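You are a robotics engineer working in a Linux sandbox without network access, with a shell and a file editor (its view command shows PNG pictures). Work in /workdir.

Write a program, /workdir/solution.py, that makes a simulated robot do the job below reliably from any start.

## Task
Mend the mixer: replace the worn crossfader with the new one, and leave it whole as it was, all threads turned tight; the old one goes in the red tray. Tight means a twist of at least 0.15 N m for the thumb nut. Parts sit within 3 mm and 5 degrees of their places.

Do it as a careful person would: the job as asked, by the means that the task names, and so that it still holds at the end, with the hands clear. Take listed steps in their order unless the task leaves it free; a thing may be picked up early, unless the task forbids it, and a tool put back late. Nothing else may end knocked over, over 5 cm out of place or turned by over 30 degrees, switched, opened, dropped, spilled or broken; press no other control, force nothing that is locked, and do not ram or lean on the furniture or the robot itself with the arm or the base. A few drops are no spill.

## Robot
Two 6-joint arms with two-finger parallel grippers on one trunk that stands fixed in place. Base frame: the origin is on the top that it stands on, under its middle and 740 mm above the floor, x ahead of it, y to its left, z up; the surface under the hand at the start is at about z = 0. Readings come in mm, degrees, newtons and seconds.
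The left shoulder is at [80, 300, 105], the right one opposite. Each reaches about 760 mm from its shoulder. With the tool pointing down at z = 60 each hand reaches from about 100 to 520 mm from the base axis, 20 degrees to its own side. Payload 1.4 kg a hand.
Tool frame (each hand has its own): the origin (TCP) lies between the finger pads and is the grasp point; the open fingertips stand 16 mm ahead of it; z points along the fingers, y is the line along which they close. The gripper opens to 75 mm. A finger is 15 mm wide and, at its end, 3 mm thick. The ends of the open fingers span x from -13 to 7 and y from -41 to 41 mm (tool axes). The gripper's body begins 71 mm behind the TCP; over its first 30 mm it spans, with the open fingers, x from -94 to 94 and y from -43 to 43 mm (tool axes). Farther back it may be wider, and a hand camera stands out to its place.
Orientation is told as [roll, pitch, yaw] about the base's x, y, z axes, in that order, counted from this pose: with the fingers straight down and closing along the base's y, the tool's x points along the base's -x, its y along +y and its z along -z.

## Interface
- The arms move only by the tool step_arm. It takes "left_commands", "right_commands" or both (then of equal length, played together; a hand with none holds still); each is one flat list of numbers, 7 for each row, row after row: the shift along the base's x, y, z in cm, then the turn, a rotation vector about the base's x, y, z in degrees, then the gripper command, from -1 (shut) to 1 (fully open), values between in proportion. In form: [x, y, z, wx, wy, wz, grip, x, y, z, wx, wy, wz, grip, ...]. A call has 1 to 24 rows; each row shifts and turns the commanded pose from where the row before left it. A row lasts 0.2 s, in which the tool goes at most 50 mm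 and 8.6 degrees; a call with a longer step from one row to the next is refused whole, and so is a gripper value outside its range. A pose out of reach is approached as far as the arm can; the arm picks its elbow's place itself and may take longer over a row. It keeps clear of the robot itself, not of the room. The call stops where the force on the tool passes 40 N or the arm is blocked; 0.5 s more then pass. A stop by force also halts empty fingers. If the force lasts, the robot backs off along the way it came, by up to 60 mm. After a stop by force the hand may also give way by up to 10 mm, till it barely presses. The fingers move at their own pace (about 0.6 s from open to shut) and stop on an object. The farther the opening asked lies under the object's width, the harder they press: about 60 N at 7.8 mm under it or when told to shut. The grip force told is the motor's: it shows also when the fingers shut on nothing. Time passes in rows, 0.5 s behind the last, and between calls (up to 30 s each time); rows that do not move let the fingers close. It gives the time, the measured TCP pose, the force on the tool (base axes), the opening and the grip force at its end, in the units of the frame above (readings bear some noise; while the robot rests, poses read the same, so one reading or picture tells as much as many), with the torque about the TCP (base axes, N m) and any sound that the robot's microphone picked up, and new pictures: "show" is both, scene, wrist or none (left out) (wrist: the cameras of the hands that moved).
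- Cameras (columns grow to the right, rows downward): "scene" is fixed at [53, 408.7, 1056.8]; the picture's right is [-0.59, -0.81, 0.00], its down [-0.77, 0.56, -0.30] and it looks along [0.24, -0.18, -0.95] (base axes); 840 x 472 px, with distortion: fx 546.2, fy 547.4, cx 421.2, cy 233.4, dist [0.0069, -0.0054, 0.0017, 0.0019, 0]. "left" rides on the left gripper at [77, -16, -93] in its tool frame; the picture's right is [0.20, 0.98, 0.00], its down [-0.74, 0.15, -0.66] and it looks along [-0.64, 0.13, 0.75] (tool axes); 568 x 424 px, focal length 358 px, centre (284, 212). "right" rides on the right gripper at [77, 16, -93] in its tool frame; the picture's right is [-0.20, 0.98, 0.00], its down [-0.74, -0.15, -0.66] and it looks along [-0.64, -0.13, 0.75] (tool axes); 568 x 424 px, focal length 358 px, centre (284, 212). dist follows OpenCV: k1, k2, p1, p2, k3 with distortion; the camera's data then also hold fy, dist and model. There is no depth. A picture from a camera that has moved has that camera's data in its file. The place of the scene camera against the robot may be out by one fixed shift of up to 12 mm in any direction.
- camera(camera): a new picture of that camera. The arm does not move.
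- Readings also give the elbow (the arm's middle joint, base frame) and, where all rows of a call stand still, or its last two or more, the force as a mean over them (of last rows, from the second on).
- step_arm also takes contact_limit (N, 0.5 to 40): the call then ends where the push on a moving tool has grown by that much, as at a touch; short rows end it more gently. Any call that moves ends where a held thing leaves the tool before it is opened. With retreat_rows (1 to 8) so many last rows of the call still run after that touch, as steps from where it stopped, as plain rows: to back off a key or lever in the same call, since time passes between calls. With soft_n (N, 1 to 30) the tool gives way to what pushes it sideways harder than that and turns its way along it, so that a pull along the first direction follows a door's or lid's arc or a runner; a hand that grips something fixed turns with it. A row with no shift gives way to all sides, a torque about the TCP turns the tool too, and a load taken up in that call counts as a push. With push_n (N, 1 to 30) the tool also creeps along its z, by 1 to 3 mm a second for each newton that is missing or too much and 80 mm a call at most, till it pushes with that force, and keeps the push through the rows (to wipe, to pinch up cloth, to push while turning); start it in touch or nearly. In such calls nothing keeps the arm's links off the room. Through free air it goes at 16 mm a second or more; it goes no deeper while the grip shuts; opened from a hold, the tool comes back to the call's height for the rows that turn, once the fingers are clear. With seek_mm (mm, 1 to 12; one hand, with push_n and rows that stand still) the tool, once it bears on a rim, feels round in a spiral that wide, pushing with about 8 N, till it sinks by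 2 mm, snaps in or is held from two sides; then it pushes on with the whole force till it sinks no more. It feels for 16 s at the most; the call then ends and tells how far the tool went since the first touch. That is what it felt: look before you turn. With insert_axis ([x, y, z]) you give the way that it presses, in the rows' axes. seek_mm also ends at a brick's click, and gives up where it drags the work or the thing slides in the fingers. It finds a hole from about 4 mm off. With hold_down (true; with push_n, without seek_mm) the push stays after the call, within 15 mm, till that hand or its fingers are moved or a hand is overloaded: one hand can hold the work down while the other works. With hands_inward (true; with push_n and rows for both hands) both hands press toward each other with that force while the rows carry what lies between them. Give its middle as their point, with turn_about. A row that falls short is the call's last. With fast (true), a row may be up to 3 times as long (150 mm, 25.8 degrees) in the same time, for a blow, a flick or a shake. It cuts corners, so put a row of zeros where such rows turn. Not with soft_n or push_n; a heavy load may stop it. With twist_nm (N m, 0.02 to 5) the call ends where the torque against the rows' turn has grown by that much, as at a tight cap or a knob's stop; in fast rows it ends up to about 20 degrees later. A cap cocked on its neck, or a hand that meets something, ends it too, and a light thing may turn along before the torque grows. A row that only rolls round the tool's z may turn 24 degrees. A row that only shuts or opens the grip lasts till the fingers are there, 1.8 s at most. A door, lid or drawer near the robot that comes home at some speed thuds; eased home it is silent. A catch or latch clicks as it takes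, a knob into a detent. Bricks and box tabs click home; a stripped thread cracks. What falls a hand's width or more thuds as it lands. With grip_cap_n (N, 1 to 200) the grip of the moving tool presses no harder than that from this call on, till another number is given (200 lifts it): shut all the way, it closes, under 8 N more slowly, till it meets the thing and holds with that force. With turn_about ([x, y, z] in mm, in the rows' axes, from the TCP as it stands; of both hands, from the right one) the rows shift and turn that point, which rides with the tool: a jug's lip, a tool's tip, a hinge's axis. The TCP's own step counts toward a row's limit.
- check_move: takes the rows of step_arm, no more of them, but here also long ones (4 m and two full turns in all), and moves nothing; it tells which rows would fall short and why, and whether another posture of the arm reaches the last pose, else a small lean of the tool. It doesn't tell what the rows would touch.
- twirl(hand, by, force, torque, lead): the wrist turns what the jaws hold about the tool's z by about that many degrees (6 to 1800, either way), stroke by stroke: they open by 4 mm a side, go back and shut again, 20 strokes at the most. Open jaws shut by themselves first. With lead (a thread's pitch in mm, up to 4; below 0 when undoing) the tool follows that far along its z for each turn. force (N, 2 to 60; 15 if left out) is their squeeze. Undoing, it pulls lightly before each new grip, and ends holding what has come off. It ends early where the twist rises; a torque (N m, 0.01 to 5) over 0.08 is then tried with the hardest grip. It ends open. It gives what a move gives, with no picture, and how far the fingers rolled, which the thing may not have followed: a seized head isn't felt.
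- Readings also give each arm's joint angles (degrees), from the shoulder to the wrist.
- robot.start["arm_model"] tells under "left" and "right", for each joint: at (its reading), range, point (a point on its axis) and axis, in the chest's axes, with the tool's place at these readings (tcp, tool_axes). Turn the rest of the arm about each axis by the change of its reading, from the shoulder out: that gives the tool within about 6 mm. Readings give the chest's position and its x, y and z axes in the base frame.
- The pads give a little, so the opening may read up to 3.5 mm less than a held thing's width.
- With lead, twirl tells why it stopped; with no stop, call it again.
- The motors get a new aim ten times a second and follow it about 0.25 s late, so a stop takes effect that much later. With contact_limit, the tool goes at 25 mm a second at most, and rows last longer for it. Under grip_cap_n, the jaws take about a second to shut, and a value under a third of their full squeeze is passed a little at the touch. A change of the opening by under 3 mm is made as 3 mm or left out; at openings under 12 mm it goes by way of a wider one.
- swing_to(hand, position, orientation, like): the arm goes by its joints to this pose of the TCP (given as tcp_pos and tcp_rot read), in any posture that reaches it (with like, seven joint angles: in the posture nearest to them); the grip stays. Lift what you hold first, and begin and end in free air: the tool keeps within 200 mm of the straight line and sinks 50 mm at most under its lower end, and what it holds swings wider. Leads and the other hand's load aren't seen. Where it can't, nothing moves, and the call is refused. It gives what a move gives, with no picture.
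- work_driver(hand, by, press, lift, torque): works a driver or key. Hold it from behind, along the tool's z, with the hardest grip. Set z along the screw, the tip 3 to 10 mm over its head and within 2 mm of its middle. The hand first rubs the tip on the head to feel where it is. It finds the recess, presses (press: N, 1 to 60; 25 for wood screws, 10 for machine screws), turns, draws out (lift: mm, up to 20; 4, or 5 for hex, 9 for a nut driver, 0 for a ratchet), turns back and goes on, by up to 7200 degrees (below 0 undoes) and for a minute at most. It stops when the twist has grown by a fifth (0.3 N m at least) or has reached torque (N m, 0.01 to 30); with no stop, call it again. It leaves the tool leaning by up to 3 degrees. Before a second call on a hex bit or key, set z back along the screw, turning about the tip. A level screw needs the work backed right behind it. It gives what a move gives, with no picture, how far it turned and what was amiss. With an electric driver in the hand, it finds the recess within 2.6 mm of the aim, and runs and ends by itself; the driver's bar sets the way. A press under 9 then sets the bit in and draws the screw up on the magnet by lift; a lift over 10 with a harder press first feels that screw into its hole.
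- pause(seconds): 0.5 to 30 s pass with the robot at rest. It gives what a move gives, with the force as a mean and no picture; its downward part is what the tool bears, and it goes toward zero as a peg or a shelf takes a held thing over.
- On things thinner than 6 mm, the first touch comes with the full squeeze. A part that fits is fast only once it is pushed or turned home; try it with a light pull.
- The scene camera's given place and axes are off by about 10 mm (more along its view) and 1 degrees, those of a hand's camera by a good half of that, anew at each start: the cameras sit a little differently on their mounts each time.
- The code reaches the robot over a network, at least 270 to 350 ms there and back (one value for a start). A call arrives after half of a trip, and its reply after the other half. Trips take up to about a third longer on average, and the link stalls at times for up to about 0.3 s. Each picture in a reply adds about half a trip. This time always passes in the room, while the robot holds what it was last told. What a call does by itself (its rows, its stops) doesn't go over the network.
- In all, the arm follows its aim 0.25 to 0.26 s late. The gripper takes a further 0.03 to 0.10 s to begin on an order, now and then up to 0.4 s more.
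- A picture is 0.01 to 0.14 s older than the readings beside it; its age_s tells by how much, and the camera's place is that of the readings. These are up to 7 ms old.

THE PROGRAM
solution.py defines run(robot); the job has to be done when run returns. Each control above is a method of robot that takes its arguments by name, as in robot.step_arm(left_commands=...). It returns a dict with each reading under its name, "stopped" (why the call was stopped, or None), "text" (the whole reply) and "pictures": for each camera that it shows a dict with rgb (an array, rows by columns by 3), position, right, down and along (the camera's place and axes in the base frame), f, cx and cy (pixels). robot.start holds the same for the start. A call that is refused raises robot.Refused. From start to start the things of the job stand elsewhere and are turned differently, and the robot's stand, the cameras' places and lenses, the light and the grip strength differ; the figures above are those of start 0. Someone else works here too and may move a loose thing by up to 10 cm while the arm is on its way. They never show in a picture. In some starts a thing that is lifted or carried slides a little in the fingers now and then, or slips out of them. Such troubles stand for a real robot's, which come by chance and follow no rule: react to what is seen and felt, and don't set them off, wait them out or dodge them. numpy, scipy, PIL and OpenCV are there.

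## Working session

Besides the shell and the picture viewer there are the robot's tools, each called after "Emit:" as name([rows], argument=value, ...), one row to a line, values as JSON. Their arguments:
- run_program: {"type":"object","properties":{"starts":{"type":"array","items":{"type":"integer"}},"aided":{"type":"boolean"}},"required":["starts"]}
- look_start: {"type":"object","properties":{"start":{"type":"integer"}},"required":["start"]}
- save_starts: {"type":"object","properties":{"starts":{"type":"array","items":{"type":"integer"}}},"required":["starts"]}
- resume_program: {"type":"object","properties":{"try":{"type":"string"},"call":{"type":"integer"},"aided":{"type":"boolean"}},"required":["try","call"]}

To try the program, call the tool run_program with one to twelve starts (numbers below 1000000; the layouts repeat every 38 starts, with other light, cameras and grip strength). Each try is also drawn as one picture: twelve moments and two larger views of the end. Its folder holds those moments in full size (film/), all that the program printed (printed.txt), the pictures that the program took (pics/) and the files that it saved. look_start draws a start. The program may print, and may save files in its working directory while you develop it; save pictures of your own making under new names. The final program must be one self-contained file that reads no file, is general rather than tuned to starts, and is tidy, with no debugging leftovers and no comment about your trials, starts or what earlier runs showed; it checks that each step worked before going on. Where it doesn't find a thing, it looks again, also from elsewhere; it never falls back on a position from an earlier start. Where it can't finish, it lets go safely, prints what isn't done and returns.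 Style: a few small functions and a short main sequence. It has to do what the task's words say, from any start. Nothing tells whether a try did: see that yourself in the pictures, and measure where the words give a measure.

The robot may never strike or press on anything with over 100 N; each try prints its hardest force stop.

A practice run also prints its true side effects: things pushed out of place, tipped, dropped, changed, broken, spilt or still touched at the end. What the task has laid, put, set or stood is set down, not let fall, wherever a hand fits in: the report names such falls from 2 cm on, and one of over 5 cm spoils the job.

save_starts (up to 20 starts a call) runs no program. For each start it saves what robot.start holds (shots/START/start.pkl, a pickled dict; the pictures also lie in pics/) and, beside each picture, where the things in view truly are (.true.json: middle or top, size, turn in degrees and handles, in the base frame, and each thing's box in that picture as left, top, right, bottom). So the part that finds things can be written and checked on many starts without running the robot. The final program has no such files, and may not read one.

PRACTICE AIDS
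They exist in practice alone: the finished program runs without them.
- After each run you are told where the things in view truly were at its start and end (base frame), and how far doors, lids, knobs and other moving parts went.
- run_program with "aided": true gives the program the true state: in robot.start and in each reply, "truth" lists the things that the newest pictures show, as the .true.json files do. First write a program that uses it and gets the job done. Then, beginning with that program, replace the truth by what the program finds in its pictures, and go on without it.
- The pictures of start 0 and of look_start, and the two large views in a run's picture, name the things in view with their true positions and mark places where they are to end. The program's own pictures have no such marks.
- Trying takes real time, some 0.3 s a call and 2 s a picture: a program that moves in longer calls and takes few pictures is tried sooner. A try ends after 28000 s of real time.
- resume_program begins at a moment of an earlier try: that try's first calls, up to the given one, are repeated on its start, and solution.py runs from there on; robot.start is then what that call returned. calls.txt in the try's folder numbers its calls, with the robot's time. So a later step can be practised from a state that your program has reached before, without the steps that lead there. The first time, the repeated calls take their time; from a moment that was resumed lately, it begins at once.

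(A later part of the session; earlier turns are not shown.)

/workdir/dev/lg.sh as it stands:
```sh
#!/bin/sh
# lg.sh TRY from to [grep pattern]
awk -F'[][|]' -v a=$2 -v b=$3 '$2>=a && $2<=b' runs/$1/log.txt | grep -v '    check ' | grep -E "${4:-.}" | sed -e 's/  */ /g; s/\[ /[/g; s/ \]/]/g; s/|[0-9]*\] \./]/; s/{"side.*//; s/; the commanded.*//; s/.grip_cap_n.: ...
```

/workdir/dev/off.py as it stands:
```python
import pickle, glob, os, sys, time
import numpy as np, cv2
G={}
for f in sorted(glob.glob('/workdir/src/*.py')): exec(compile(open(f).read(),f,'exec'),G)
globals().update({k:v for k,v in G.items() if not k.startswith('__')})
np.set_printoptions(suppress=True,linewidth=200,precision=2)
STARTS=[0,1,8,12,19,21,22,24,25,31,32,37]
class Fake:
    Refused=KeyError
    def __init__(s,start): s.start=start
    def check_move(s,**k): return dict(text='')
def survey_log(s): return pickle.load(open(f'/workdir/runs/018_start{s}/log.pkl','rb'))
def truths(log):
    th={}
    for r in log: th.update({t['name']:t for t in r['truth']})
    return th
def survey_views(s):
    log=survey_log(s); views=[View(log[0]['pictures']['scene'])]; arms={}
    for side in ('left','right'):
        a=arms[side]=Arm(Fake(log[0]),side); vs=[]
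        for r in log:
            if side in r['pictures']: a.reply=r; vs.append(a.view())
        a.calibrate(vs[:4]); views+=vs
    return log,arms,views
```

```bash
cd /workdir && cat src/80_main.py src/70_job.py
```

```text
# ---------------------------------------------------------------- the job

def discover(robot, arms, views, thing):
    """Finds a thing in the views so far, or else in more of them."""
    for swings in ((), (60, 20, 0), (100, -20, 0)):
        if swings:
            views += [view for arm in arms for view in arm.scan(swings)] + [scene_view(robot)]
        thing.place = find(views, thing)
        if thing.place is not None:
            return thing
    raise Trouble(f"the {thing.name} is not to be seen")


def scene_view(robot):
    return View(robot.camera(camera="scene")["pictures"]["scene"])


def survey(robot):
    """Looks round with all cameras; gives the hand that is to work, the tray and the new crossfader."""
    arms, views = [Arm(robot, "left"), Arm(robot, "right")], [View(robot.start["pictures"]["scene"])]
    for arm in arms:
        own = [arm.view(), *arm.scan((0, 80, 40))]
        arm.calibrate(own)
        views += own
    views.append(scene_view(robot))
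    mixer = discover(robot, arms, views, Mixer())
    plate = apply(mixer.place, (0, -90, 0))
    arm, idle = sorted(arms, key=lambda arm: arm.bearing(plate)[1])
    views += idle.scan([0]) + arm.scan(range(155, -120, -20))
    views.append(scene_view(robot))
    tray = discover(robot, arms, views, red_tray())
    fader = discover(robot, arms, views, crossfader("new crossfader", BLUE, BLUE))
    things = [mixer, tray, fader]
    hand, helper = (Hand(a, Bench(views, things, robot_parts(a, b)), mixer) for a, b in ((arm, idle), (idle, arm)))
    hand.helper, helper.helper = helper, hand
    swing, radius = arm.bearing(plate)
    hand.travel(arm.lookout(swing, np.clip(radius - 90, 120, 290)))
    hand.locate(mixer)
    return hand, tray, fader


def in_tray(part, tray):
    corners = apply(part.place, part.points) * (1, 1, 0) + (0, 0, tray.middle[2])
    return not (part.lost or part.askew) and tray.distance(corners).max() < 0


def scrap(hand, fader, tray):
    """Pulls the worn crossfader out and sets it down along the middle of the tray."""
    places = np.array([pose(x, 0, 4, yaw=yaw) for x in (-15, 0, 15) for yaw in range(0, 360, 15)])
    bonus = 10 * np.abs(places[:, 0, 0]) - 0.3 * np.abs(places[:, 0, 3])
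    if fader in hand.mixer.parts:
        pull_out(hand, fader, Site(places, bonus, tray))
    elif not in_tray(fader, tray):
        site = Site(places @ fader.rest, bonus, tray)
        hand.pick_up(fader, site)
        hand.set_down(site)
    if not in_tray(fader, tray):
        raise Trouble(f"the {fader.name} is not in the tray")


def steps_of_job(mixer, tray, new_fader):
    return [(stand_up, new_fader),
            *((pull_off, part) for part in mixer.caps),
            *((unscrew, part) for part in mixer.nuts),
            (lift_off, mixer.plate),
            (scrap, mixer.fader, tray),
            (press_on, new_fader),
            (lay_on, mixer.plate),
            *((screw_on, part) for part in mixer.nuts),
            *((press_on, part) for part in mixer.caps)]


def describe(step, part, *_):
    return f"{step.__name__.replace('_', ' ')} the {part.name}"


def works(action, *arguments):
    """Runs an action, and tells what went wrong if it did not work."""
    try:
        action(*arguments)
    except Trouble as trouble:
        print(f"Trouble: {trouble}.")
        return False
    return True


def attempt(hand, step, part, *more):
    """Tries a step a few times, with the hands freed after each try that fails."""
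    for _ in range(8):
        if works(step, hand, part, *more):
            return True
        worker = max(hand, hand.helper, key=lambda one: one.arm.reply["time"])
        worker.distrust(part)
        if not any(works(worker.recover, part) for _ in range(3)):
            return False
    return False


def run(robot):
    try:
        hand, tray, new_fader = survey(robot)
    except Trouble as trouble:
        return print(f"Nothing is done: {trouble}.")
    steps = steps_of_job(hand.mixer, tray, new_fader)
    while steps and attempt(hand, *steps[0]):
        steps.pop(0)
    works(hand.rest)
    works(hand.helper.rest)
    print(f"Not done: {', '.join(describe(*step) for step in steps)}." if steps else "The mixer is mended.")


# ---------------------------------------------------------------- the steps of the job

THREAD, PITCH, CLEAR = 6.2, 1, 4


def face_handily(hand, thing, tipped):
    """Of the like poses of a thing that is upside down, takes the one from which it is tipped best."""
    site, turns = hand.site_of(thing), np.array([pose(yaw=turn) for turn in thing.turns])
    site = site._replace(places=site.places @ turns)
    ways = [grip for grip in thing.side_grips if (tipped @ grip.pose)[2, 2] < -0.66]
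    thing.place = thing.place @ turns[np.max([hand.rate(thing, site, grip) for grip in ways], 0).argmax()]


def ways_to_stand(hand, thing):
    """Pairs of a hand and a site: to roll a part one face on toward upright, or else to lay it handier for that."""
    rest, roll = thing.rest, 0 if stands(thing.place) else thing.short
    goal = hand.spots(thing, rolled(thing.size, roll, on_end(thing.place)))
    goal = goal if thing.small else hand.before(thing, goal, hand.seats(thing))
    if thing.place[2, 2] < -0.9:
        side, tipped = rolled(thing.size, 90), rolled(thing.size, 90 + thing.short)
        lying = hand.before(thing, hand.spots(thing, side), goal)
        goal = lying._replace(places=lying.places @ inv(side) @ tipped)
        face_handily(hand, thing, tipped)
    yield hand, goal
    handy = hand.before(thing, hand.spots(thing, rest), goal)
    yield from ((hand, handy), (hand.helper, goal), (hand.helper, handy))
    yield hand.helper, hand.helper.spots(thing, rest)
    for worker in (hand, hand.helper) if thing.small else ():
        yield worker, worker.spots(thing, rest).thinned(3000)._replace(grips=thing.rescue_grips)


def way_to_stand(hand, thing, eager):
    """The first way that gives an easy grip; an eager hand takes any grip."""
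    best, enough = (-np.inf, None), -np.inf if eager else 12
    for rank, (worker, site) in enumerate(ways_to_stand(hand, thing)):
        if worker.best(thing, site):
            worker.helper.rest()
            choice = worker.choose(thing, site)
            score = min(worker.ease(thing, choice[0]), 15) - 3 * rank if choice else -np.inf
            best = max(best, (score, (worker, site)), key=lambda way: way[0])
        if best[0] > enough - 3 * rank:
            break
    if best[1] is None:
        raise Trouble(f"there is no way to move the {thing.name}")
    return best[1]


def stand_up(hand, part):
    """Sees to it that a loose part stands on the mat, where the hand can take it to its seat."""
    moved = False
    for _ in range(10):
        if stands(part.place) and not (part.askew or hand.bench.under(part)):
            hand.helper.rest()
            if hand.choose(part, hand.seats(part)):
                return
            for one in (hand, hand.helper):
                one.shunned += [part.place[:2, 3]] * 3
        worker, site = way_to_stand(hand, part, eager=moved)
        worker.helper.rest()
        if worker.reaches_for(part, site):
            worker.take(part, worker.grip)
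            worker.set_down(site)
            moved = True
    raise Trouble(f"the {part.name} does not stand")


def pull_out(hand, part, site):
    """Pulls a cap or the crossfader out of its seat and sets it down."""
    grip = hand.approach(part, site)
    hand.close_in(part, grip.pose)
    hand.shut(part, grip)
    start = hand.arm.tool[2, 3]
    if not (hand.push(8, 88, lambda lag: hand.arm.tool[2, 3] > start + 12) and hand.grips_it()):
        raise Trouble(f"the {part.name} does not come off")
    hand.hold(part)
    hand.set_down(site)


def pull_off(hand, part):
    if part in hand.mixer.parts:
        pull_out(hand, part, hand.spots(part))
    stand_up(hand, part)


def stroke(start, end, lead=0):
    """The steps of the screw motion from one pose to another, with a rise along the thread added."""
    share = expm(logm(end @ inv(start)).real / 18)
    path = [pose(z=lead * k / 18) @ np.linalg.matrix_power(share, k) @ start for k in range(19)]
    return steps_along(path)


def stroke_ends(hand, nut, grip):
    """Finds the aims for the clockwise and the other end of a stroke, and leaves the hand at the first."""
    far = pose(yaw=-grip.stroke) @ grip.pose
    hand.close_in(nut, grip.pose)
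    near, hand.as_taken = hand.arm.aim, inv(grip.pose)
    if not any(hand.hover(nut, far, 30) for _ in range(3)):
        raise Trouble("the mixer is never where it was")
    hand.close_in(nut, far, 15)
    return hand.arm.aim, near


def unscrew(hand, nut):
    arm, site = hand.arm, hand.spots(nut)
    if nut in hand.mixer.parts:
        grip = hand.approach(nut, site)
        start, end = stroke_ends(hand, nut, grip)
        for count in range(1, 14 * 360 // grip.stroke):
            arm.opening, lead = 0, min(PITCH * grip.stroke / 360, THREAD - nut.raised)
            arm.run([STILL] + stroke(start, end, lead), grip_cap_n=200)
            nut.raised += lead
            if not hand.grips_it():
                raise Trouble(f"the fingers lost the {nut.name}")
            if nut.raised > THREAD - 0.01 and count % 2:
                if arm.rise(14) > 8:
                    break
                arm.rise(-14)
            arm.opening = grip.opening
            arm.run([STILL] + stroke(end, start))
        else:
            raise Trouble(f"the {nut.name} does not come off")
        hand.hold(nut)
        hand.set_down(site)
    stand_up(hand, nut)


def lift_off(hand, plate):
    site = hand.spots(plate)
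    if plate in hand.mixer.parts:
        hand.pick_up(plate, site)
        hand.set_down(site)
    stand_up(hand, plate)


def misfit(hand, part, seat):
    """How far each of a part's points is from where it belongs."""
    return apply(inv(hand.mixer.place @ seat) @ hand.place_of(part), part.points) - part.points


def align(hand, seat, heights):
    """Holds a part right over a seat, unless it already rests on something."""
    part, too_high = hand.held, 0
    for height in heights:
        hand.arm.follow([hand.mixer.place @ seat @ pose(z=height) @ inv(hand.in_hand)], look=True, settle=True, pace=12)
        hand.track(part, *((FIRM, 0.45) if part is hand.mixer.plate else ()))
        hand.inspect()
        miss = misfit(hand, part, seat) - (0, 0, part.entry)
        too_high += miss[:, 2].min() > 1.5
        if (np.abs(miss[:, :2]).max() < 0.6 and np.abs(miss[:, 2]).max() < 2) or too_high > 1:
            return


def sinks(hand, seat, depth):
    """Lets the held part down, circling where it would first catch; tells whether it went in.

    The height at which a small part is caught tells better than a picture how low it hangs.
    """
    arm, part = hand.arm, hand.held
    spiral = [pose(yaw=45 * k) @ pose(3.5 * np.sin(np.pi * k / 20)) @ pose(yaw=-45 * k) for k in range(21)]
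    arm.rise(-8, pace=2)
    arm.run(steps_along(spiral))
    arm.rise(4 - depth - part.sag, pace=3)
    left = misfit(hand, part, seat)
    x, y, height = left.mean(0)
    if height < part.entry - depth + 5 and np.ptp(left[:, 2]) < 10 and np.hypot(x, y) < 8:
        return True
    if part.small:
        hand.deepen(np.clip(height - (part.entry - CLEAR), -2, 5))
    arm.rise(4 + depth + part.sag)
    return False


def lower_into_seat(hand, part, depth):
    """Takes a part and lets it down onto its seat, trying a little aside where it catches."""
    site = hand.seats(part)
    hand.pick_up(part, site)
    seat = hand.carry(site)
    align(hand, seat, [part.entry + 15])
    ahead = heading(inv(hand.mixer.place @ seat) @ hand.arm.tool)
    for aside, turn in [(0, 0)] * 2 + [(2.2, turn) for turn in (0, 180, 60, 240, 120, 300)] + [(4, 0), (4, 180)]:
        align(hand, seat @ pose(*apply(pose(yaw=ahead + turn), (aside, 0, 0))), [part.entry] * 4)
        if sinks(hand, seat, depth):
            return
    raise Trouble(f"the {part.name} does not go onto its seat")


def press_on(hand, part):
    """Presses a part home, after a new grip has let it settle straight; a push ends where the hand sinks past it."""
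    arm = hand.arm
    stand_up(hand, part)
    arm.sounds = ""
    lower_into_seat(hand, part, part.entry - 1)
    for most in (45, 80):
        arm.relax(3)
        arm.set_opening(hand.grip.width + 8)
        arm.set_opening(0)
        floor = arm.tool[2, 3] - 5
        hand.push(-5, most, lambda lag: "snap" in arm.sounds or arm.tool[2, 3] < floor or arm.read("ft_force")[2] > 34)
        if "snap" in arm.sounds:
            arm.relax()
            return hand.let_go(seated=True)
    raise Trouble(f"the {part.name} does not click home")


def lay_on(hand, plate):
    """The plate hides its seat, so the empty hand measures the seat first, from where it will hold the plate."""
    stand_up(hand, plate)
    grip = hand.plan(plate, hand.seats(plate))[0]
    hand.arm.opening, grip.cost = grip.opening, grip.cost - 6
    if not any(hand.hover(hand.mixer, plate.seat @ grip.pose) for _ in range(3)):
        raise Trouble("the mixer is never where it was")
    for _ in range(2):
        over_seat = hand.mixer.place @ plate.seat @ pose(z=plate.entry)
        hand.arm.follow([over_seat @ grip.pose], look=True, settle=True, pace=12)
        hand.track(hand.mixer, NEAR)
    lower_into_seat(hand, plate, plate.entry)
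    hand.arm.relax(5)
    hand.let_go()
    if not hand.track(plate, ROUGH) or misfit(hand, plate, plate.seat)[:, 2].max() > 5:
        raise Trouble(f"the {plate.name} does not lie flat")
    hand.bench.things.remove(plate)
    hand.mixer.parts.append(plate)


def tighten(hand, idle):
    """Turns the gripped nut on in small steps; tells whether the twist rose well over 0.15 N m."""
    arm, credit = hand.arm, 0
    centre = (arm.tool @ inv(hand.grip.pose))[:3, 3]
    for _ in range(12):
        step = step_between(arm.tool, pose(*centre, yaw=-3) @ pose(*-centre) @ arm.tool)
        arm.run([step, STILL, STILL])
        credit += max(arm.read("torque")[2] - idle - 0.15, 0)
        if credit > 0.25:
            arm.run([-step])
            return True
    return False


def run_down(hand, nut, grip, idle):
    """Turns a nut on with a light grip till it meets resistance; idle gathers the twists read before that."""
    arm, (end, start) = hand.arm, stroke_ends(hand, nut, grip)
    while nut.raised > -3:
        arm.run([STILL] + stroke(end, start))
        arm.opening, lead, before = 0, np.clip(nut.raised, 0, PITCH * grip.stroke / 360), arm.tool
        ran = arm.play([STILL] + stroke(start, end, -lead) + [STILL] * 2, grip_cap_n=25, twist_nm=0.2)
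        nut.raised += PITCH * heading(arm.tool @ inv(before)) / 360
        if arm.read("finger_gap") < grip.width - 6:
            hand.hold(nut)
            raise Trouble(f"the {nut.name} is not on its stud")
        if not ran or arm.read("torque")[2] > np.median(idle) + 0.15:
            return True
        idle.append(arm.read("torque")[2])
        arm.opening = grip.opening
    return False


def screw_on(hand, nut):
    """Sets a nut on its stud and turns it tight; one that binds early or never does is taken off again."""
    if nut not in hand.mixer.parts:
        stand_up(hand, nut)
        lower_into_seat(hand, nut, nut.entry - THREAD)
        nut.raised = THREAD
        hand.let_go(seated=True)
    idle = [0.05]
    for _ in range(4):
        grip = hand.approach(nut, hand.seats(nut))
        if not run_down(hand, nut, grip, idle):
            break
        hand.shut(nut, grip)
        tight = tighten(hand, np.median(idle))
        hand.let_go()
        if tight and nut.raised < 2:
            nut.raised = 0
            return
        if tight:
            break
    nut.raised = np.clip(nut.raised, 0, THREAD)
    unscrew(hand, nut)
    raise Trouble(f"the {nut.name} does not get tight")
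```

```bash
cd /workdir && cat dev/show.py | head -30; W=200 sh dev/lg.sh 048_start313 195 212 | head -40; W=200 sh dev/lg.sh 048_start313 476 500 | head -50
```

```text
"""show.py TRY scale cols calls... : overlays of recorded fits -> tmp/o.png"""
import sys; sys.path.insert(0,'/workdir/dev')
from off import *
def load(f):
    d=pickle.load(open(f,'rb')); rgb=cv2.imdecode(d['rgb'],1)
    d['view']=View(dict(rgb=rgb,f=d['lens'][0],fy=d['lens'][1],cx=d['centre'][0]+.5,cy=d['centre'][1]+.5),d['camera'])
    d['shape']=Shape(*d['shape']); d['others']=[(Shape(*o),p) for o,p in d['others']]; return d
def draw(d,sc,places=None):
    v=d['view']; im=cv2.resize(np.clip(255*(v.rgb/255)**.75,0,255).astype(np.uint8),None,fx=sc,fy=sc,interpolation=cv2.INTER_CUBIC if sc>1 else cv2.INTER_AREA)
    for p,c in places or ((d['guess'],(0,120,255)),(d['place'],(255,255,0))):
        e=Edges(v,d['shape'],p,d['others'],30)
        for u in v.pixels(apply(p,e.points)): cv2.circle(im,tuple(((u+.5)*sc-.5).round().astype(int).tolist()),0 if sc<1.5 else 1,c,-1)
    return im
if __name__=='__main__':
    t,sc,cols=sys.argv[1],float(sys.argv[2]),int(sys.argv[3]); ims=[]
    for c in sys.argv[4:]:
        tt,c=c.split(':') if ':' in c else (t,c)
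        n,_,tag=c.partition('_')
        for f in sorted(glob.glob(f'/workdir/runs/{tt}/fits/{int(n):04d}_{tag}*.pkl')):
            d=load(f); im=draw(d,sc); cv2.putText(im,f"{os.path.basename(f)[:-4]} q{d['q']:.2f}",(4,14),0,.5,(255,0,255),1); ims.append(im)
    ims+=[ims[0]*0]*(-len(ims)%cols)
    cv2.imwrite('/workdir/tmp/o.png',np.vstack([np.hstack(ims[i:i+cols]) for i in range(0,len(ims),cols)])[...,::-1])
[195] l 19 d [2.2 0.8 -0.1] [0.4 -0.6 -134.9] -> [277.1 272.8 86.] [0.6 -0.2 -109.1] gap 40.8 F [3. -0.5 0.6] Tz 0.04 
[196] l 19 d [-2.2 -0.8 0.5] [-0.4 0.6 134.9] -> [272.9 273.1 85.9] [0.1 -0.1 24.2] gap 22.6 F [2.8 -1.2 1.6] Tz -0.08 {cap200} 
[197] l 19 d [2.2 0.8 -0.1] [0.4 -0.6 -134.9] -> [276.4 273.8 86.] [0.4 -0.3 -109.3] gap 41.6 F [-0.1 0.2 -0.5] Tz 0.03 
[198] l 19 d [-2.2 -0.8 0.5] [-0.4 0.6 134.9] -> [273.1 273.3 85.6] [0. -0.1 24.5] gap 22.6 F [1.4 0. 0.2] Tz -0.06 {cap200} 
[199] l 19 d [2.2 0.8 -0.1] [0.4 -0.6 -134.9] -> [277.9 273.4 87.2] [0.6 -0.4 -109.3] gap 41.6 F [0.5 -0.6 0.9] Tz 0.05 
[200] l 19 d [-2.2 -0.8 0.3] [-0.4 0.6 134.9] -> [273.3 273.2 86.4] [0.1 -0.1 24.8] gap 22.8 F [3. -0.1 0.9] Tz -0.05 {cap200} 
[201] l 3 d [0. 0. 14.] [0. 0. 0.] -> [272.8 272.6 97.8] [0.1 0. 25.] gap 22.8 F [-1.2 -0.3 -1.5] Tz 0.0 
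[202|569] plan left nut w23.4 lean0 to [240. 360. 0.] roll -27->3
[204] l 23 d [-32.4 87.7 -26.1] [0.1 -0.1 -10.] -> [241.1 360.9 74.6] [-0.1 -0.4 15.2] gap 22.8 F [-0.2 0.6 -0.3] Tz 0.0 PIC 
[204|576] inspect left nut q=0.69 moved [1.4 0.4 0.2 0. -0.1 0.]
[205] l 12 d [-2.5 -1.3 -34.7] [0. 0.5 -0.2] -> [237.8 359.6 40.4] [0.3 0.4 15.2] gap 0.0 F [-0.8 -0.1 -0.6] Tz -0.03 STOP stopped in row 6 (left hand): the held thing left the tool
[205|578] PRINT Trouble: stopped in row 6 (left hand): the held thing left the tool
[206] l 1 d [-0.1 -1.3 0.] [-0.2 0. 0.1] -> [238.5 358.9 40.4] [0.2 0.3 15.2] gap 0.0 F [-0.4 1.4 -0.3] Tz -0.06 
[208] l 1 d [0. 0. 0.] [0. 0. 0.] -> [238.4 358.4 40.4] [0.2 0.3 15.] gap 41.2 F [0.7 0.6 0.1] Tz 0.0 
[209] l 6 d [0.1 0.1 50.] [0. 0. 0.] -> [237.3 357.7 88.8] [0.2 0.7 15.1] gap 41.2 F [-0.3 -0.1 -1.7] Tz -0.03 PIC 
[209|583] find left nut LOST 1 (array([239. , 360.8, -2.7]), -150, np.float64(1.0))
[209|583] locate left nut at [239. 360.8 -2.7] up [0. -0. 1.] hd -150 truth []
[211|583] STEP 5 unscrew right nut 
[476] l 22 d [-70. -25. 72.5] [6.7 -8. -43.3] -> [174.1 338.3 149.4] [0. -0.2 18.6] gap 74.8 F [0.3 0. 0.] Tz 0.03 PIC 
[476|1352] find left nut LOST 1 (array([242.5, 361.7, -5.7]), -148, np.float64(1.0))
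[476|1352] locate left nut at [242.5 361.7 -5.7] up [0. -0. 1.] hd -148 truth []
[476|1352] PRINT Trouble: the left nut is never where it was.
[477] l 1 d [0. 0. 0.] [0. 0. 0.] -> [174.1 338.3 149.4] [0. -0.2 18.6] gap 74.8 F [0.9 -0.3 0.9] Tz -0.02 
[479] l 2 d [0. 0. 0.] [0. 0. 0.] -> [174.1 338.3 149.3] [0. -0.2 18.6] gap 74.8 F [0.6 0.5 0.9] Tz 0.01 PIC 
[481] l 15 d [-0.5 0.2 0.7] [-0. 0.2 0.1] -> [174.2 338.8 149.7] [0.1 0. 18.6] gap 74.8 F [-0.2 0.1 0.3] Tz -0.01 PIC 
[481|1361] find left nut LOST 1 (array([242. , 361.8, -5.5]), -147, np.float64(1.0))
[481|1361] locate left nut at [242. 361.8 -5.5] up [0. -0. 1.] hd -147 truth []
[485|1361] plan left nut w23.4 lean0 to [272.5 273.2 58.8] roll -91->-14
[487] l 24 d [68.3 23.1 -73.2] [0.3 0. 103.9] -> [242.3 361.9 79.3] [-0.4 -0.3 122.5] gap 41.6 F [0.1 -0.1 2.7] Tz 0.01 
[488] l 10 d [-0. -0. 0.] [0. 0. 0.] -> [241.9 360.7 76.9] [0.2 -0.3 122.6] gap 41.6 F [0.4 -0.8 0.7] Tz -0.02 PIC 
[488|1377] find left nut LOST 1 (array([237.1, 361.2, -4.9]), -148, np.float64(1.0))
[488|1377] locate left nut at [237.1 361.2 -4.9] up [0. -0. 1.] hd -148 truth []
[489] l 13 d [-4.7 0.4 -41.7] [-0. -0.1 -0.2] -> [236.6 361.7 35.1] [0.2 -0.4 122.6] gap 41.6 F [-0.3 0.4 0.2] Tz -0.01 
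[490] l 1 d [0. 0. -5.] [0. 0. 0.] -> [237. 362.2 32.2] [-0.2 -0.4 122.6] gap 41.6 F [0.1 -0.3 1.4] Tz 0.0 
[491] l 1 d [0. 0. -5.] [-0.1 0.3 0.] -> [237.2 362.3 26.3] [-0.1 -0.2 122.5] gap 41.6 F [0.1 -0.7 1.4] Tz -0.03 
[492] l 1 d [0. 0. -5.] [0. 0.3 0.1] -> [236.9 362.8 20.5] [0.5 -0.2 122.6] gap 41.6 F [0.4 -1. 0.8] Tz 0.03 
[493] l 1 d [0. 0. -5.] [0.2 -0.1 0.] -> [237.2 362.2 16.5] [0.4 -0.2 122.4] gap 41.6 F [-0.8 0.2 3.8] Tz -0.01 
[494] l 1 d [0. 0. -5.] [0.3 -0.1 0.2] -> [237.4 362. 16.2] [0.1 -0.4 122.7] gap 41.6 F [-1.6 1.2 6.4] Tz 0.06 
[495] l 1 d [0. 0. -5.] [-0.1 0.1 -0.1] -> [237.4 362.4 15.7] [0.1 -0.4 122.8] gap 41.4 F [-1.7 0.8 12.5] Tz 0.09 
[496] l 3 d [0.8 0.7 16.6] [-0.2 -0.6 0.] -> [235.7 361.8 19.4] [0.6 -0.3 122.9] gap 41.6 F [-0.7 -0.2 -0.1] Tz 0.04 
[496|1396] feel_level left nut level -1.7
[497] l 11 d [2.8 -1.8 9.] [0.2 -0.4 -0.5] -> [239.8 361. 30.4] [-0.4 -0.1 122.2] gap 41.6 F [-0.1 -0.5 0.] Tz 0.01 PIC 
[497|1399] track left nut True q=0.52 moved [-0.2 0.4 -0. -0. -0. -0.1] miss [-1.5 -0.5 -32.]
[498] l 11 d [-1.4 -0.6 -10.] [-0.2 0.4 0.1] -> [238.8 359.6 20.7] [0.1 -0.3 122.2] gap 41.6 F [1. 0.1 0.3] Tz -0.01 PIC 
[498|1402] track left nut True q=0.47 moved [0.2 -0.7 -0. -0. -0. 0.] miss [-0.3 0.2 -22.3]
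[499] l 1 d [0. 0. 0.] [0. 0. 0.] -> [238.6 360. 20.7] [0.1 -0.3 122.3] gap 23.0 F [0.1 0.3 -0.1] Tz -0.01 {cap200} 
[500] l 5 d [0. 0. 44.9] [0. 0. 0.] -> [238.4 358.9 62.] [0.5 -0.3 122.3] gap 23.0 F [0.6 0.6 -1.5] Tz -0.03 
```

```bash
cd /workdir && cat src/60_hand.py
```

```text
# ---------------------------------------------------------------- taking and setting down

HOVER = 60
FIRM, CLOSE, NEAR, ROUGH = ((3, 3, 0.2, 0.4), 8), ((3, 3, 1, 1.5), 8), ((5, 4, 2, 4), 20), ((15, 10, 3, 4), 44)


def hand_points(gap):
    """Points on the outside of the hand and wrist, in the tool's frame; the first four are its tips."""
    tips, roots = [(x, gap / 2 + 3, 16) for x in (-6.5, 6.8)], [(x, gap / 2 + 25, -66) for x in (-78, 6.8)]
    body = [(side * x, y, -71) for side in (-1, 1) for x, y in ((94, 14), (94, 43), (63, 43), (32, 43))]
    wrist = [(100, 35, -115), (-85, 35, -170), (0, 35, -170), (-44, 35, -250)]
    side = np.r_[np.linspace(tips, roots, 5).reshape(-1, 3), body, wrist]
    return np.stack([side, side * (1, -1, 1)], 1).reshape(-1, 3)


class Hand:
    """Plans grips and routes for one arm, measures things with its camera and knows what it holds."""

    def __init__(self, arm, bench, mixer):
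        self.arm, self.bench, self.mixer = arm, bench, mixer
        self.held = self.grip = self.as_taken = self.in_hand = self.helper = None
        self.barred, self.shunned, self.vain_looks, self.doubts = [], [], 0, 0

    def place_of(self, thing):
        if thing is self.held:
            return self.arm.tool @ self.in_hand
        return self.mixer.place @ pose(z=thing.raised) @ thing.seat if thing in self.mixer.parts else thing.place

    def seats(self, thing):
        return Site(np.array([thing.seat @ pose(yaw=turn) for turn in thing.turns]), 0, self.mixer)

    def spots(self, thing, rest=UPRIGHT, skipped=None):
        """The places on the mat for a thing; those in the room that the face plate will need count less."""
        plate = self.mixer.plate
        site = self.bench.spots(thing, rest, self.arm.base, apply(self.mixer.place, (0, -75, 0)), skipped)
        kept = thing is not plate and plate in self.mixer.parts and self.best(plate, self.spots(plate, skipped=thing))
        if kept:
            off_plate = outside(apply(site.places, thing.points), kept[1], plate.size).min(-1)
            site.bonus[:] -= np.interp(off_plate, (15, 25, 50), (120, 40, 0))
        return site

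    def site_of(self, thing):
        if thing in self.mixer.parts:
            return Site(thing.seat[None], 0, self.mixer)
        host = self.bench.under(thing)
        place = inv(host.place) @ thing.place if host else thing.place if thing.askew else thing.levelled
        return Site(place[None], 0, host)

    def tools(self, site, grip):
        """The hand's poses for a grip at a site's places; for a nut on its stud, all through a stroke."""
        turns = np.linspace(0, -grip.stroke, 4) if site.host is self.mixer and grip.stroke else [0]
        places = site.host.levelled @ site.places if site.host else site.places
        return np.array([places @ pose(yaw=turn) @ grip.pose for turn in turns])

    def reach(self, tools, site):
        """How well the arm reaches the poses of a grip, and rises from them; -inf where it can't."""
        slack = [self.arm.slack(pose(z=lift) @ tools) for lift in (0, 20, 45, 75)]
        spare = np.min([*slack[0], *slack[1], slack[2][0] + 4 if site.host else slack[1][0]], 0) - 2
        usable = (spare > 0) & (tools[0, :, 2, 2] < -0.66) & (self.arm.off_mast(tools[0]) > 60)
        for barred in self.barred:
            apart = apply(tools[[0, -1]], np.eye(3) * 100) - apply(barred, np.eye(3) * 100)
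            usable &= norm(apart, axis=-1).max((0, 2)) > 15
        scores = np.interp(spare, (0, 5, 25), (0, 15, 18)) + np.clip(slack[2][0], -6, 0) + np.clip(slack[3][0], -3, 3)
        return np.where(usable, scores, -np.inf)

    def clearance(self, thing, site, grip, tools):
        """How well the open hand keeps off all else at the poses of a grip; -inf where it may touch."""
        bench, points = self.bench, apply(tools, hand_points(grip.opening))
        body_room = bench.room(points[..., 16:, :], [thing])
        comfort = np.minimum(bench.comfort(points, [thing, site.host]), 2 * body_room - 8)
        comfort = np.where(points[..., 4:, 2].min(-1) < 6, -1, comfort + 3 * (grip.play < Grip.play))
        crowding = np.interp(bench.room(points, bench.things), (0, 70), (25, 0))
        if not site.host:
            crowding += np.interp(bench.least(bench.open, points), (-80, -20, 50), (70, 25, 0))
        return np.where(comfort > 0, comfort - crowding, -np.inf).min(0)

    def rate(self, thing, site, grip):
        """How well the hand can hold a thing with this grip at a site's places; -inf where it can't."""
        tools = self.tools(site, grip)
        scores = self.reach(tools, site) + site.bonus - 0.25 * grip.lean
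        usable = scores > -np.inf
        scores[usable] += self.clearance(thing, site, grip, tools[:, usable])
        scores -= 8 * sum(norm(tools[0, :, :2, 3] - point, axis=-1) < 70 for point in self.shunned)
        if site.host is self.mixer:
            in_sight = apply(tools, [(-130, 0, 0)])[..., 0, :2]
            scores -= 0.06 * norm(in_sight - self.mixer.place[:2, 3], axis=-1).mean(0)
        return scores

    def cramping(self, thing, grip):
        """What it costs that the mixer hides a loose small part, or that its fittings are near the fingers."""
        place = inv(self.mixer.place) @ thing.place
        place[2, 3] += 61 * (self.bench.under(thing) is self.mixer) - apply(place, thing.points)[:, 2].min()
        sight = np.linspace(apply(place, thing.points).mean(0), (place @ grip.pose @ self.arm.mount)[:3, 3], 30)
        points = apply(place @ grip.pose, hand_points(grip.opening))
        room = self.mixer.off_fittings(np.linspace(points[:4], points[4:8], 5))
        hidden = outside(sight, UPRIGHT, (220, 300, 60)).min() < 0
        return np.inf if hidden or room < 1 else np.interp(room, (1, 8), (15, 0))

    def ease(self, thing, grip):
        """How well the hand can take a thing from where it is."""
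        score = self.rate(thing, self.site_of(thing), grip)[0] - grip.cost
        if score > -np.inf and thing.small and thing in self.bench.things:
            score -= self.cramping(thing, grip)
        return score

    def before(self, thing, site, later):
        """A site whose places also count by how well the thing can go on from them to a later one."""
        site, later = site.thinned(3000), later.thinned(1500)
        bonus = np.full(len(site.places), -np.inf)
        ways = thing.grips_at(site.places[0]) if len(bonus) else ()
        for grip in (grip for grip in ways if grip.lean < 40 and grip.cost < 25):
            onward = self.rate(thing, later, grip).max(initial=-np.inf)
            if onward > -np.inf:
                bonus = np.maximum(bonus, onward + self.rate(thing, site, grip))
        return Site(site.places[bonus > -np.inf], bonus[bonus > -np.inf], None)

    def best(self, thing, site):
        """The grip and the place of a site that suit each other best, or None."""
        if thing is self.held:
            ways = [(0, self.grip)]
        else:
            ways = [(self.ease(thing, grip), grip) for grip in site.grips or thing.grips_at(self.place_of(thing))]
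        best, limit = (-np.inf, None), 46 + np.max(site.bonus, initial=-99)
        for score, grip in sorted(ways, key=lambda way: -way[0]):
            if score + limit - 0.25 * grip.lean > best[0] + 1 and len(site.places):
                scores = score + self.rate(thing, site, grip)
                best = max(best, (scores.max(), (grip, site.places[scores.argmax()])), key=lambda option: option[0])
        return best[1]

    def gets_to(self, thing, site, grip):
        """Whether the arm gets to a grip at a site, and a broad thing with it; the grip is barred there if not."""
        tools, load = self.tools(site, grip)[:, 0], apply(inv(grip.pose), thing.points)
        passes = thing is not self.mixer.plate or self.ways(self.place_of(thing) @ grip.pose, tools[0], load)
        if passes and self.route(self.above(tools[0], HOVER), tools):
            return True
        self.barred.append(tools[[0, -1], None])
        return False

    def choose(self, thing, site):
        """The best grip and place that the arm gets to, or None."""
        for _ in range(50):
            choice = self.best(thing, site)
            if choice is None:
                return None
            grip, goal = choice[0], Site(choice[1][None], 0, site.host)
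            stops = [goal] if thing is self.held else [self.site_of(thing), goal]
            if all(self.gets_to(thing, stop, grip) for stop in stops):
                return choice
        return None

    def plan(self, thing, site):
        choice = self.choose(thing, site)
        if choice is None:
            raise Trouble(f"there is no way to move the {thing.name}")
        return choice

    def above(self, tool, height):
        """The pose that far over another, or as far over it as the arm reaches."""
        options = [pose(z=lift) @ tool for lift in np.arange(height, 0, -5)]
        return next((option for option in options if self.arm.slack(option) > 2), tool)

    def climb(self, tool, points, height):
        """Two poses that lift the points over a height: straight up, then by the shoulder."""
        top = high = self.above(tool, height - apply(tool, points)[:, 2].min())
        for lift in range(2, 30, 2):
            if apply(high, points)[:, 2].min() < height - 2:
                high = self.arm.tool_at(self.arm.posture(top) - (0, lift, 0, 0, 0, 0))
        return [top, high]

    def safety(self, path, points, load):
        """How well the points of the hand and its load keep clear on a path; -inf if the load knocks on the robot."""
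        arm, bench, swept = self.arm, self.bench, apply(path, points)
        off_arm = norm(apply(inv(arm.base) @ path, load)[..., :2], axis=-1).min(-1) - 60
        off_robot = np.minimum(off_arm, bench.room(apply(path, load), bench.things))
        if off_robot.min() <= min(8, *off_robot[[0, -1]] - 3):
            return -np.inf
        known = 10 + 0.25 * bench.least(bench.open, swept)
        comfort = np.min([bench.comfort(swept), known, off_arm, arm.off_mast(path) - 105], 0)
        return comfort.min() + comfort.mean() + 0.5 * comfort.clip(max=0).sum()

    def ways(self, start, goal, load):
        """Ways between two poses over everything on the bench, the best first.

        They swing round the arm's foot at some radius. A broad load may be rolled, and swung past the ends.
        """
        arm, ways, points = self.arm, [], np.r_[hand_points(self.arm.opening), load]
        rolls, overruns = ((0, 20, -20, 40, -40), (0, 15)) if np.ptp(load, axis=0).max() > 100 else ([0], [0])
        swings = arm.posture([start, goal])[:, 0]
        for height in (108, 145):
            first, last = self.climb(start, points, height), self.climb(goal, points, height)[::-1]
            for radius, roll, overrun in [(None, 0, 0), *product((120, 145, 175, 230), rolls, overruns)]:
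                ends = swings + overrun * np.sign(swings - swings.mean())
                stops = first + [arm.lookout(swing, radius) @ pose(yaw=roll) for swing in ends if radius] + last
                path = np.array([stops[0]] + [step for a, b in zip(stops, stops[1:]) for step in arm.swept(a, b)])
                ways.append((self.safety(path, points, load) - 0.1 * len(path), [*path, goal]))
        return [path for score, path in sorted(ways, key=lambda way: -way[0]) if score > -np.inf]

    def route(self, goal, onward=()):
        """The best way to a pose that the robot's body allows, or None."""
        load = apply(self.in_hand, self.held.points) if self.held else np.zeros((1, 3))
        paths = self.ways(self.arm.tool, goal, load)[:12]
        return next((path for path in paths if self.arm.reaches(path, onward)), None)

    def get_free(self):
        """Takes a joint off its end, and the hand so far off the robot's body that it can rise."""
        arm = self.arm
        arm.free_joints()
        options, points = [arm.tool], hand_points(arm.opening)
        for across in (30, 60, 90):
            ring = [pose(*shift) @ arm.tool for shift in circle(0, 0, 8, across, 8)]
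            options += sorted(ring, key=lambda tool: -self.bench.room(apply(tool, points)))
        free = (tool for tool in options if arm.slack(tool) > 0 and arm.reaches([tool], [self.above(tool, 100)]))
        goal = next(free, options[0])
        if goal is not options[0]:
            arm.follow([goal], pace=8)

    def travel(self, goal):
        """Goes to a pose, and ends with a picture; where the arm falls short, it plans anew from there."""
        for tries_left in (2, 1, 0):
            path = self.route(goal)
            if path is None:
                raise Trouble("the robot's body is in the way")
            try:
                return self.arm.follow(path, look=True, settle=True)
            except Trouble:
                if self.arm.hitch is not FELL_SHORT or not tries_left:
                    raise
                self.get_free()

    @property
    def resting(self):
        return not self.held and norm(self.arm.tool - self.arm.lookout(0)) < 15

    def rest(self):
        if not self.resting:
            self.travel(self.arm.lookout(0))

    def surroundings(self, skipped, sought=False):
        """The shapes and places of the things that may hide a thing; what it lies on only counts while it is sought."""
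        host = skipped in self.bench.things and not sought and self.bench.under(skipped)
        things = [thing for thing in [*self.bench.things, self.held] if thing not in (None, skipped, host)]
        return [(thing.shape, self.place_of(thing)) for thing in things]

    def track(self, thing, scope=CLOSE, least=0.2):
        """Measures a loose thing, or the mixer at a part's seat, near where it was; a small one keeps its level."""
        subject, centre = (thing, UPRIGHT) if thing in self.bench.things else (self.mixer, thing.seat)
        doubt = np.multiply(scope[0], (1, 0.03 if subject.small else 1, 1, 1))
        view, others = self.arm.view(), self.surroundings(subject)
        place, score = measure(view, subject, subject.place, doubt, others, scope[1], centre)
        if score > least:
            subject.place = place
        return score > least

    def may_lie(self, thing, place):
        """Whether a thing can be at a place. A small part is not mistaken for another one, or for a rib or a knob."""
        points, others = apply(place, thing.points), [other for other in self.bench.things if other is not thing]
        moved = np.inf if thing.lost else norm((place - thing.place)[:2, 3])
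        if thing.small:
            x, y, z = apply(inv(self.mixer.place), points.mean(0))
            twins = [self.place_of(other) for other in others + self.mixer.parts if other.small]
            if any(norm((place - twin)[:2, 3]) < (14 if thing.lost else min(moved, 38)) for twin in twins):
                return False
            if abs(x) < 110 and abs(y) < 150:
                return 50 < z < 88 and (thing.lost or moved < 15)
        on_mat = abs(points[:, 2].min()) < 30 and self.bench.least(self.bench.mat, points[:, None]).max() > 0
        return moved < 25 + thing.size.max() or on_mat or any(other.distance(points).min() < 10 for other in others)

    def proof_needed(self, thing, place):
        """The score that a sighting needs. A lost part has to show clearly at first, most of all on the mixer."""
        if not self.may_lie(thing, place):
            return np.inf
        if not (thing.lost and thing.small) or norm(apply(place, thing.points).mean(0) - thing.middle) < 15:
            return 0.2
        looks, scores = ((12, 24), (0.45, 0.27)) if place[2, 3] > 40 else ((0, 5), (0.36, 0.22))
        return np.interp(self.vain_looks, looks, scores)

    def refresh(self, view):
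        """Measures anew all that shows in a view, so that none of it is taken for a lost part."""
        for thing in self.bench.things:
            if not thing.lost and view.inside(view.pixels(apply(thing.place, thing.points))).any():
                place, score = home_in(view, thing, thing.place, self.surroundings(thing))
                thing.place = place if score else thing.place

    def locate(self, thing, from_here=True):
        """Finds a loose thing again, from here or else from elsewhere."""
        old = thing.place
        for count, view in enumerate(self.views_of(old[:3, 3], from_here)):
            thing.lost |= count > 2 and thing.seat is not None
            if thing.lost and thing.small:
                self.refresh(view)
            place = find([view], thing, self.surroundings(thing, thing.lost), partial(self.proof_needed, thing))
            if place is not None:
                turns = thing.turns if abs(place[2, 2]) > 0.9 else [0]
                alike = [place @ pose(yaw=turn) for turn in turns]
                thing.place = min(alike, key=lambda new: norm(new[:3, :3] - old[:3, :3]))
                return
            self.vain_looks += 1
        raise Trouble(f"the {thing.name} is not to be seen")

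    def views_of(self, point, from_here):
        """Views from here, from around a point, and then from all round the arm's foot."""
        if from_here:
            yield self.arm.view()
        self.arm.opening = self.arm.opening if self.held else 75
        swing, radius = self.arm.bearing(point)
        shifts = (110, 0), (170, 60), (170, -60), (50, 70), (50, -70)
        around = [(np.degrees(aside / radius), radius - nearer) for nearer, aside in shifts]
        for turn, reach in [*around, *product((30, 65, 100, -30, -65, -100), (120, 270))]:
            lookout = self.arm.lookout(swing + turn, np.clip(reach, 120, 290))
            clear = self.bench.least(self.bench.open, apply(lookout, hand_points(75))) > 0
            path = (clear or reach <= 120 or (turn, reach) in around) and self.route(lookout)
            if path:
                self.arm.follow(path, look=True, settle=True)
                yield self.arm.view()

    def inspect(self):
        """Measures how the held thing sits in the fingers, whose shadow hides what is printed on it."""
        view, shape = self.arm.view(), (self.held.body or self.held.shape).at(self.as_taken)
        others = view.hand + self.surroundings(self.held)
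        for search, least in ((0, 0.4), (30, 0.5)):
            place, quality = fit(view, shape, self.arm.tool, self.held.slip, others, search, 100)
            if quality > least:
                self.in_hand = inv(self.arm.tool) @ place @ self.as_taken
                return

    def deepen(self, depth):
        """Takes note that the held thing hangs that much lower than it seemed to, on the same line of sight."""
        sight = self.in_hand[:3, 3] - self.arm.mount[:3, 3]
        self.as_taken = self.in_hand = pose(*sight * depth / -(self.arm.tool[2, :3] @ sight)) @ self.in_hand

    def confirm(self, thing):
        """Measures a loose thing or a part's seat anew; tells whether it is about where it was.

        Where a corner of the mixer shows too little, the whole is sought from farther off; then less will do.
        """
        subject = thing if thing in self.bench.things else self.mixer
        old, tool = subject.place, self.arm.tool
        if subject is not self.mixer:
            self.locate(subject)
        elif self.track(thing, ROUGH, max(0.32 - 0.06 * self.doubts, 0.2)):
            self.doubts = 0
        else:
            self.doubts += 1
            self.locate(subject, from_here=False)
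        change = step_between(old, subject.place)
        return norm(change[:2]) < 20 and norm(change[3:]) < 15 and norm(self.arm.tool - tool) < 2

    def hover(self, thing, tool, height=HOVER):
        """Brings the hand over a pose on a thing; tells whether the thing is about where it was."""
        self.travel(self.above(self.place_of(thing) @ tool, height))
        return self.confirm(thing)

    def reaches_for(self, thing, site):
        """Brings the open hand over a thing that is to go to a site; tells whether the grip suits it as it lies."""
        self.grip = self.plan(thing, site)[0]
        self.arm.opening = self.grip.opening
        if not self.hover(thing, self.grip.pose):
            return False
        if thing.lost:
            return self.ease(thing, self.grip) > -np.inf
        return self.arm.slack(pose(z=20) @ self.place_of(thing) @ self.grip.pose) > -1

    def approach(self, thing, site):
        if not any(self.reaches_for(thing, site) for _ in range(4)):
            raise Trouble(f"the {thing.name} is never where it was")
        return self.grip

    def feel_level(self, thing, grip):
        """Touches the mat on both sides of a small thing, to learn how far from the camera it was seen.

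        The hand is never quite level, so one finger touches a little early.
        """
        sight = apply(thing.place, (0, 0, 10)) - (self.arm.tool @ self.arm.mount)[:3, 3]
        self.arm.follow([pose(z=18) @ thing.place @ grip], settle=True, pace=12)
        if not self.push(-5, 70, lambda lag: lag > 8):
            raise Trouble(f"there is nothing under the {thing.name}")
        level = apply(self.arm.tool, hand_points(self.arm.opening)[:4])[:, 2].min() - 1.3
        thing.place = pose(*sight * (level - thing.level) / sight[2]) @ thing.place
        self.arm.relax(-6)

    def close_in(self, thing, grip, height=25):
        """Brings the open fingers around a thing, from a height, till they get no closer."""
        misses = [np.inf]
        for back in (height, 0, 0, 0, 0):
            self.arm.follow([self.place_of(thing) @ grip @ pose(z=-back)], look=True, settle=True, pace=12)
            if not self.track(thing, NEAR if back else CLOSE):
                raise Trouble(f"the {thing.name} is not where it was")
            miss = step_between(self.arm.tool, self.place_of(thing) @ grip)
            misses.append(norm(miss[:3]))
            if (misses[-1] < 1.3 and norm(miss[3:]) < 2) or (len(misses) > 3 and 0.8 * misses[-2] < misses[-1] < 4):
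                break
        if min(misses[-2:]) > 4:
            raise Trouble(f"the fingers do not get around the {thing.name}")

    def shut(self, thing, grip):
        """Shuts the fingers, which square the thing up and centre it between them."""
        offset = to_twist(inv(self.arm.tool) @ self.place_of(thing) @ grip.pose)
        self.grip, self.as_taken = grip, to_pose(offset * (1, 0, 1, 0, 1, 0)) @ inv(grip.pose)
        self.arm.set_opening(0, grip_cap_n=200)
        if not self.grips_it():
            raise Trouble(f"the fingers missed the {thing.name}")

    def grips_it(self):
        gap = self.arm.read("finger_gap")
        return self.arm.opening == 0 and gap > 4 and abs(gap - self.grip.width) < self.grip.leeway

    def hold(self, thing):
        (self.mixer.parts if thing in self.mixer.parts else self.bench.things).remove(thing)
        self.held, self.in_hand, thing.lost, self.vain_looks = thing, self.as_taken, False, 0

    def pick_up(self, thing, site):
        self.take(thing, self.approach(thing, site))

    def take(self, thing, grip):
        if thing.small:
            self.feel_level(thing, grip.pose)
        self.close_in(thing, grip.pose, 8 if thing.small else 25)
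        self.shut(thing, grip)
        self.hold(thing)
        self.arm.follow([self.above(self.arm.tool, 45 + thing.sag)], pace=10)

    def push(self, step, most, done):
        """Moves the aim up or down in steps, with the hand kept straight, till done(lag); tells if so."""
        arm, start = self.arm, self.arm.tool
        for aim in np.arange(step, np.sign(step) * (most + 1), step):
            ran = arm.play([np.r_[0, 0, step, np.clip(0.8 * step_between(arm.tool, start)[3:], -1, 1)]])
            if done(0 if arm.hitch is FELL_SHORT else abs(aim - (arm.tool[2, 3] - start[2, 3]))):
                return True
            if not ran:
                raise Trouble(arm.hitch)
        return False

    def let_go(self, seated=False):
        """Opens the fingers, rises and takes a picture."""
        if self.held:
            self.held.place = self.place_of(self.held)
            (self.mixer.parts if seated else self.bench.things).append(self.held)
            self.held = None
        if self.arm.opening == 0:
            self.arm.set_opening(max(self.grip.width, self.arm.read("finger_gap")) + self.grip.play)
        self.arm.follow([self.above(self.arm.tool, 50)], look=True, pace=12)

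    def carry(self, site):
        """Brings the held thing over the best of a site's places, and gives that place."""
        for _ in range(4):
            place, old = self.plan(self.held, site)[1], site.frame
            self.travel(self.above(old @ place @ inv(self.in_hand), 50))
            self.inspect()
            target = self.held if site.host is self.mixer else site.host
            if target in (None, self.mixer.plate) or self.confirm(target):
                return place
        raise Trouble(f"the {site.host.name} is never where it was")

    def lower(self):
        """Lets the held thing down till something bears it, lets go, and looks how it lies."""
        thing = self.held
        if not self.push(-5, 160, lambda lag: lag > 8 + thing.sag):
            raise Trouble(f"there is nothing under the {thing.name}")
        self.arm.relax(3 + thing.sag)
        self.let_go()
        thing.place = pose(z=thing.level) @ thing.levelled
        self.locate(thing)

    def set_down(self, site):
        place = self.carry(site)
        self.arm.follow([self.above(site.frame @ place @ inv(self.in_hand), 18 + self.held.sag)], settle=True, pace=12)
        self.lower()

    def put_aside(self):
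        """Sets the held thing down on the mat, or right here if the arm gets to no free place."""
        self.held.place = self.place_of(self.held)
        site = self.spots(self.held, self.held.rest)
        if self.choose(self.held, site):
            return self.set_down(site)
        self.lower()

    def distrust(self, thing):
        """Makes the last grip dearer, and those that close along the same line, and the place of the hand."""
        self.shunned.append(self.arm.tool[:2, 3])
        for grip in [*thing.grips, *thing.side_grips, *thing.rescue_grips] if self.grip else ():
            grip.cost += 3 * (grip is self.grip) + 3 * (abs(grip.pose[:3, 1] @ self.grip.pose[:3, 1]) > 0.9)

    def recover(self, thing):
        """Gets clear after a step went wrong; puts down what the fingers hold, or else looks for the thing."""
        self.arm.relax()
        self.get_free()
        if self.held and self.grips_it():
            self.arm.follow([self.above(self.arm.tool, 30)], pace=8)
            return self.put_aside()
        fell = thing is self.held
        thing.lost |= fell
        self.let_go()
        if thing in self.bench.things:
            self.locate(thing, from_here=fell)
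```

```bash
cd /workdir && cat dev/fviews.py | head -30; ls runs/048_start313/finds | head -50 | tr '\n' ' '; python3 dev/fviews.py 048_start313 1 2 419 426 421 488; cat dev/refind.py
```

```text
"""fviews.py TRY scale cols calls : the pictures of recorded finds with truth marks -> tmp/o.png"""
import sys; sys.path.insert(0,'/workdir/dev')
from refind import *
t,sc,n=sys.argv[1],float(sys.argv[2]),int(sys.argv[3]); ims=[]
for c in sys.argv[4:]:
    tt,c=c.split(':') if ':' in c else (t,c)
    d=load_find(glob.glob(f'/workdir/runs/{tt}/finds/{int(c):04d}*')[0]); v=d['views'][-1]; th=d['thing']
    im=cv2.resize(np.clip(255*(v.rgb/255)**.6,0,255).astype(np.uint8),None,fx=sc,fy=sc,interpolation=cv2.INTER_AREA)
    if d['result'] is not None:
        r=d['result']
        for w in v.pixels(apply(r,Edges(v.plain,th.closeup or th.shape,r,v.hand,30).points)): cv2.circle(im,tuple((w*sc).round().astype(int).tolist()),0,(255,255,0),-1)
    cv2.putText(im,c,(2,12),0,.5,(255,0,255),1); ims.append(im)
ims+=[ims[0]*0]*(-len(ims)%n)
cv2.imwrite('/workdir/tmp/o.png',np.vstack([np.hstack(ims[i:i+n]) for i in range(0,len(ims),n)])[...,::-1])
0007_mixer.pkl 0024_new-crossfader.pkl 0024_red-tray.pkl 0027_mixer.pkl 0034_new-crossfader.pkl 0050_new-crossfader.pkl 0057_new-crossfader.pkl 0075_new-crossfader.pkl 0101_left-cap.pkl 0127_right-cap.pkl 0153_red-cap.pkl 0209_left-nut.pkl 0272_right-nut.pkl 0300_face-plate.pkl 0316_red-tray.pkl 0325_worn-crossfader.pkl 0333_new-crossfader.pkl 0374_face-plate.pkl 0382_face-plate.pkl 0395_face-plate.pkl 0419_left-nut.pkl 0421_left-nut.pkl 0426_left-nut.pkl 0429_left-nut.pkl 0434_left-nut.pkl 0437_left-nut.pkl 0442_left-nut.pkl 0445_left-nut.pkl 0450_left-nut.pkl 0456_left-nut.pkl 0458_left-nut.pkl 0462_left-nut.pkl 0464_left-nut.pkl 0468_left-nut.pkl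 0470_left-nut.pkl 0474_left-nut.pkl 0476_left-nut.pkl 0481_left-nut.pkl 0488_left-nut.pkl 0573_right-nut.pkl 0661_left-cap.pkl 0704_right-cap.pkl 0748_red-cap.pkl 0831_red-cap.pkl 0838_red-cap.pkl import sys; sys.path.insert(0,'/workdir/dev')
from off import *
def load_find(f):
    d=pickle.load(open(f,'rb')); sh=lambda l:[(Shape(*o),p) for o,p in l]
    d['views']=[View(dict(rgb=cv2.imdecode(v['rgb'],1),f=v['lens'][0],fy=v['lens'][1],cx=v['centre'][0]+.5,cy=v['centre'][1]+.5),v['camera'],sh(v['hand'])) for v in d['views']]
    m=Mixer(); al={t.name:t for t in [m,red_tray(),crossfader('new crossfader',BLUE,BLUE),*m.parts]}
    if d['name']=='mixer': m.parts=[al[n] for n in d['parts']]
    d['thing']=al[d['name']]; d['thing'].place=d['old']; d['thing'].lost=d.get('lost',False); d['others']=sh(d['others']); return d
_h0=G['home_in']
def explain(d,top=5):
    out=[]
    def m(view,thing,guess,others):
        p,s=_h0(view,thing,guess,others)
        out.append((s,f"  v{d['views'].index(view)} {guess[:3,3].round()} {heading(guess):.0f} -> {p[:3,3].round()} {heading(p):.0f} up{p[2,2]:.2f} s{s:.2f}")); return p,s
    G['home_in']=m; r=find(d['views'],d['thing'],d['others'],lambda p: 0 if all(norm((p[:3,3]-q)[:2])>25 for q in d.get('taken',())) else 9); G['home_in']=_h0
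    d['trials']=out
    if top: print(len(out),'trials\n'+'\n'.join(o[1] for o in sorted(out,key=lambda o:-o[0])[:top]))
    return r
if __name__=='__main__':
    ims=[]
    for a in sys.argv[1:]:
        t,c=a.split(':')
        for f in glob.glob(f'/workdir/runs/{t}/finds/{int(c):04d}*'):
            d=load_find(f); print(f,'old',None if d['old'] is None else (d['old'][:3,3],round(heading(d['old'])))); r=explain(d)
            v=d['views'][-1]; im=np.clip(255*(v.rgb/255)**.7,0,255).astype(np.uint8)
            if r is not None:
                for u in v.pixels(apply(r,Edges(v,d['thing'].closeup or d['thing'].shape,r,v.hand,30).points)): cv2.circle(im,tuple(u.round().astype(int).tolist()),1,(255,255,0),-1)
            ims.append(cv2.resize(np.hstack([im,np.array(TINTS)[v.tints.argmax(0)].astype(np.uint8)]),(852,318),interpolation=cv2.INTER_AREA))
    cv2.imwrite('/workdir/tmp/o.png',np.vstack(ims)[...,::-1])
```

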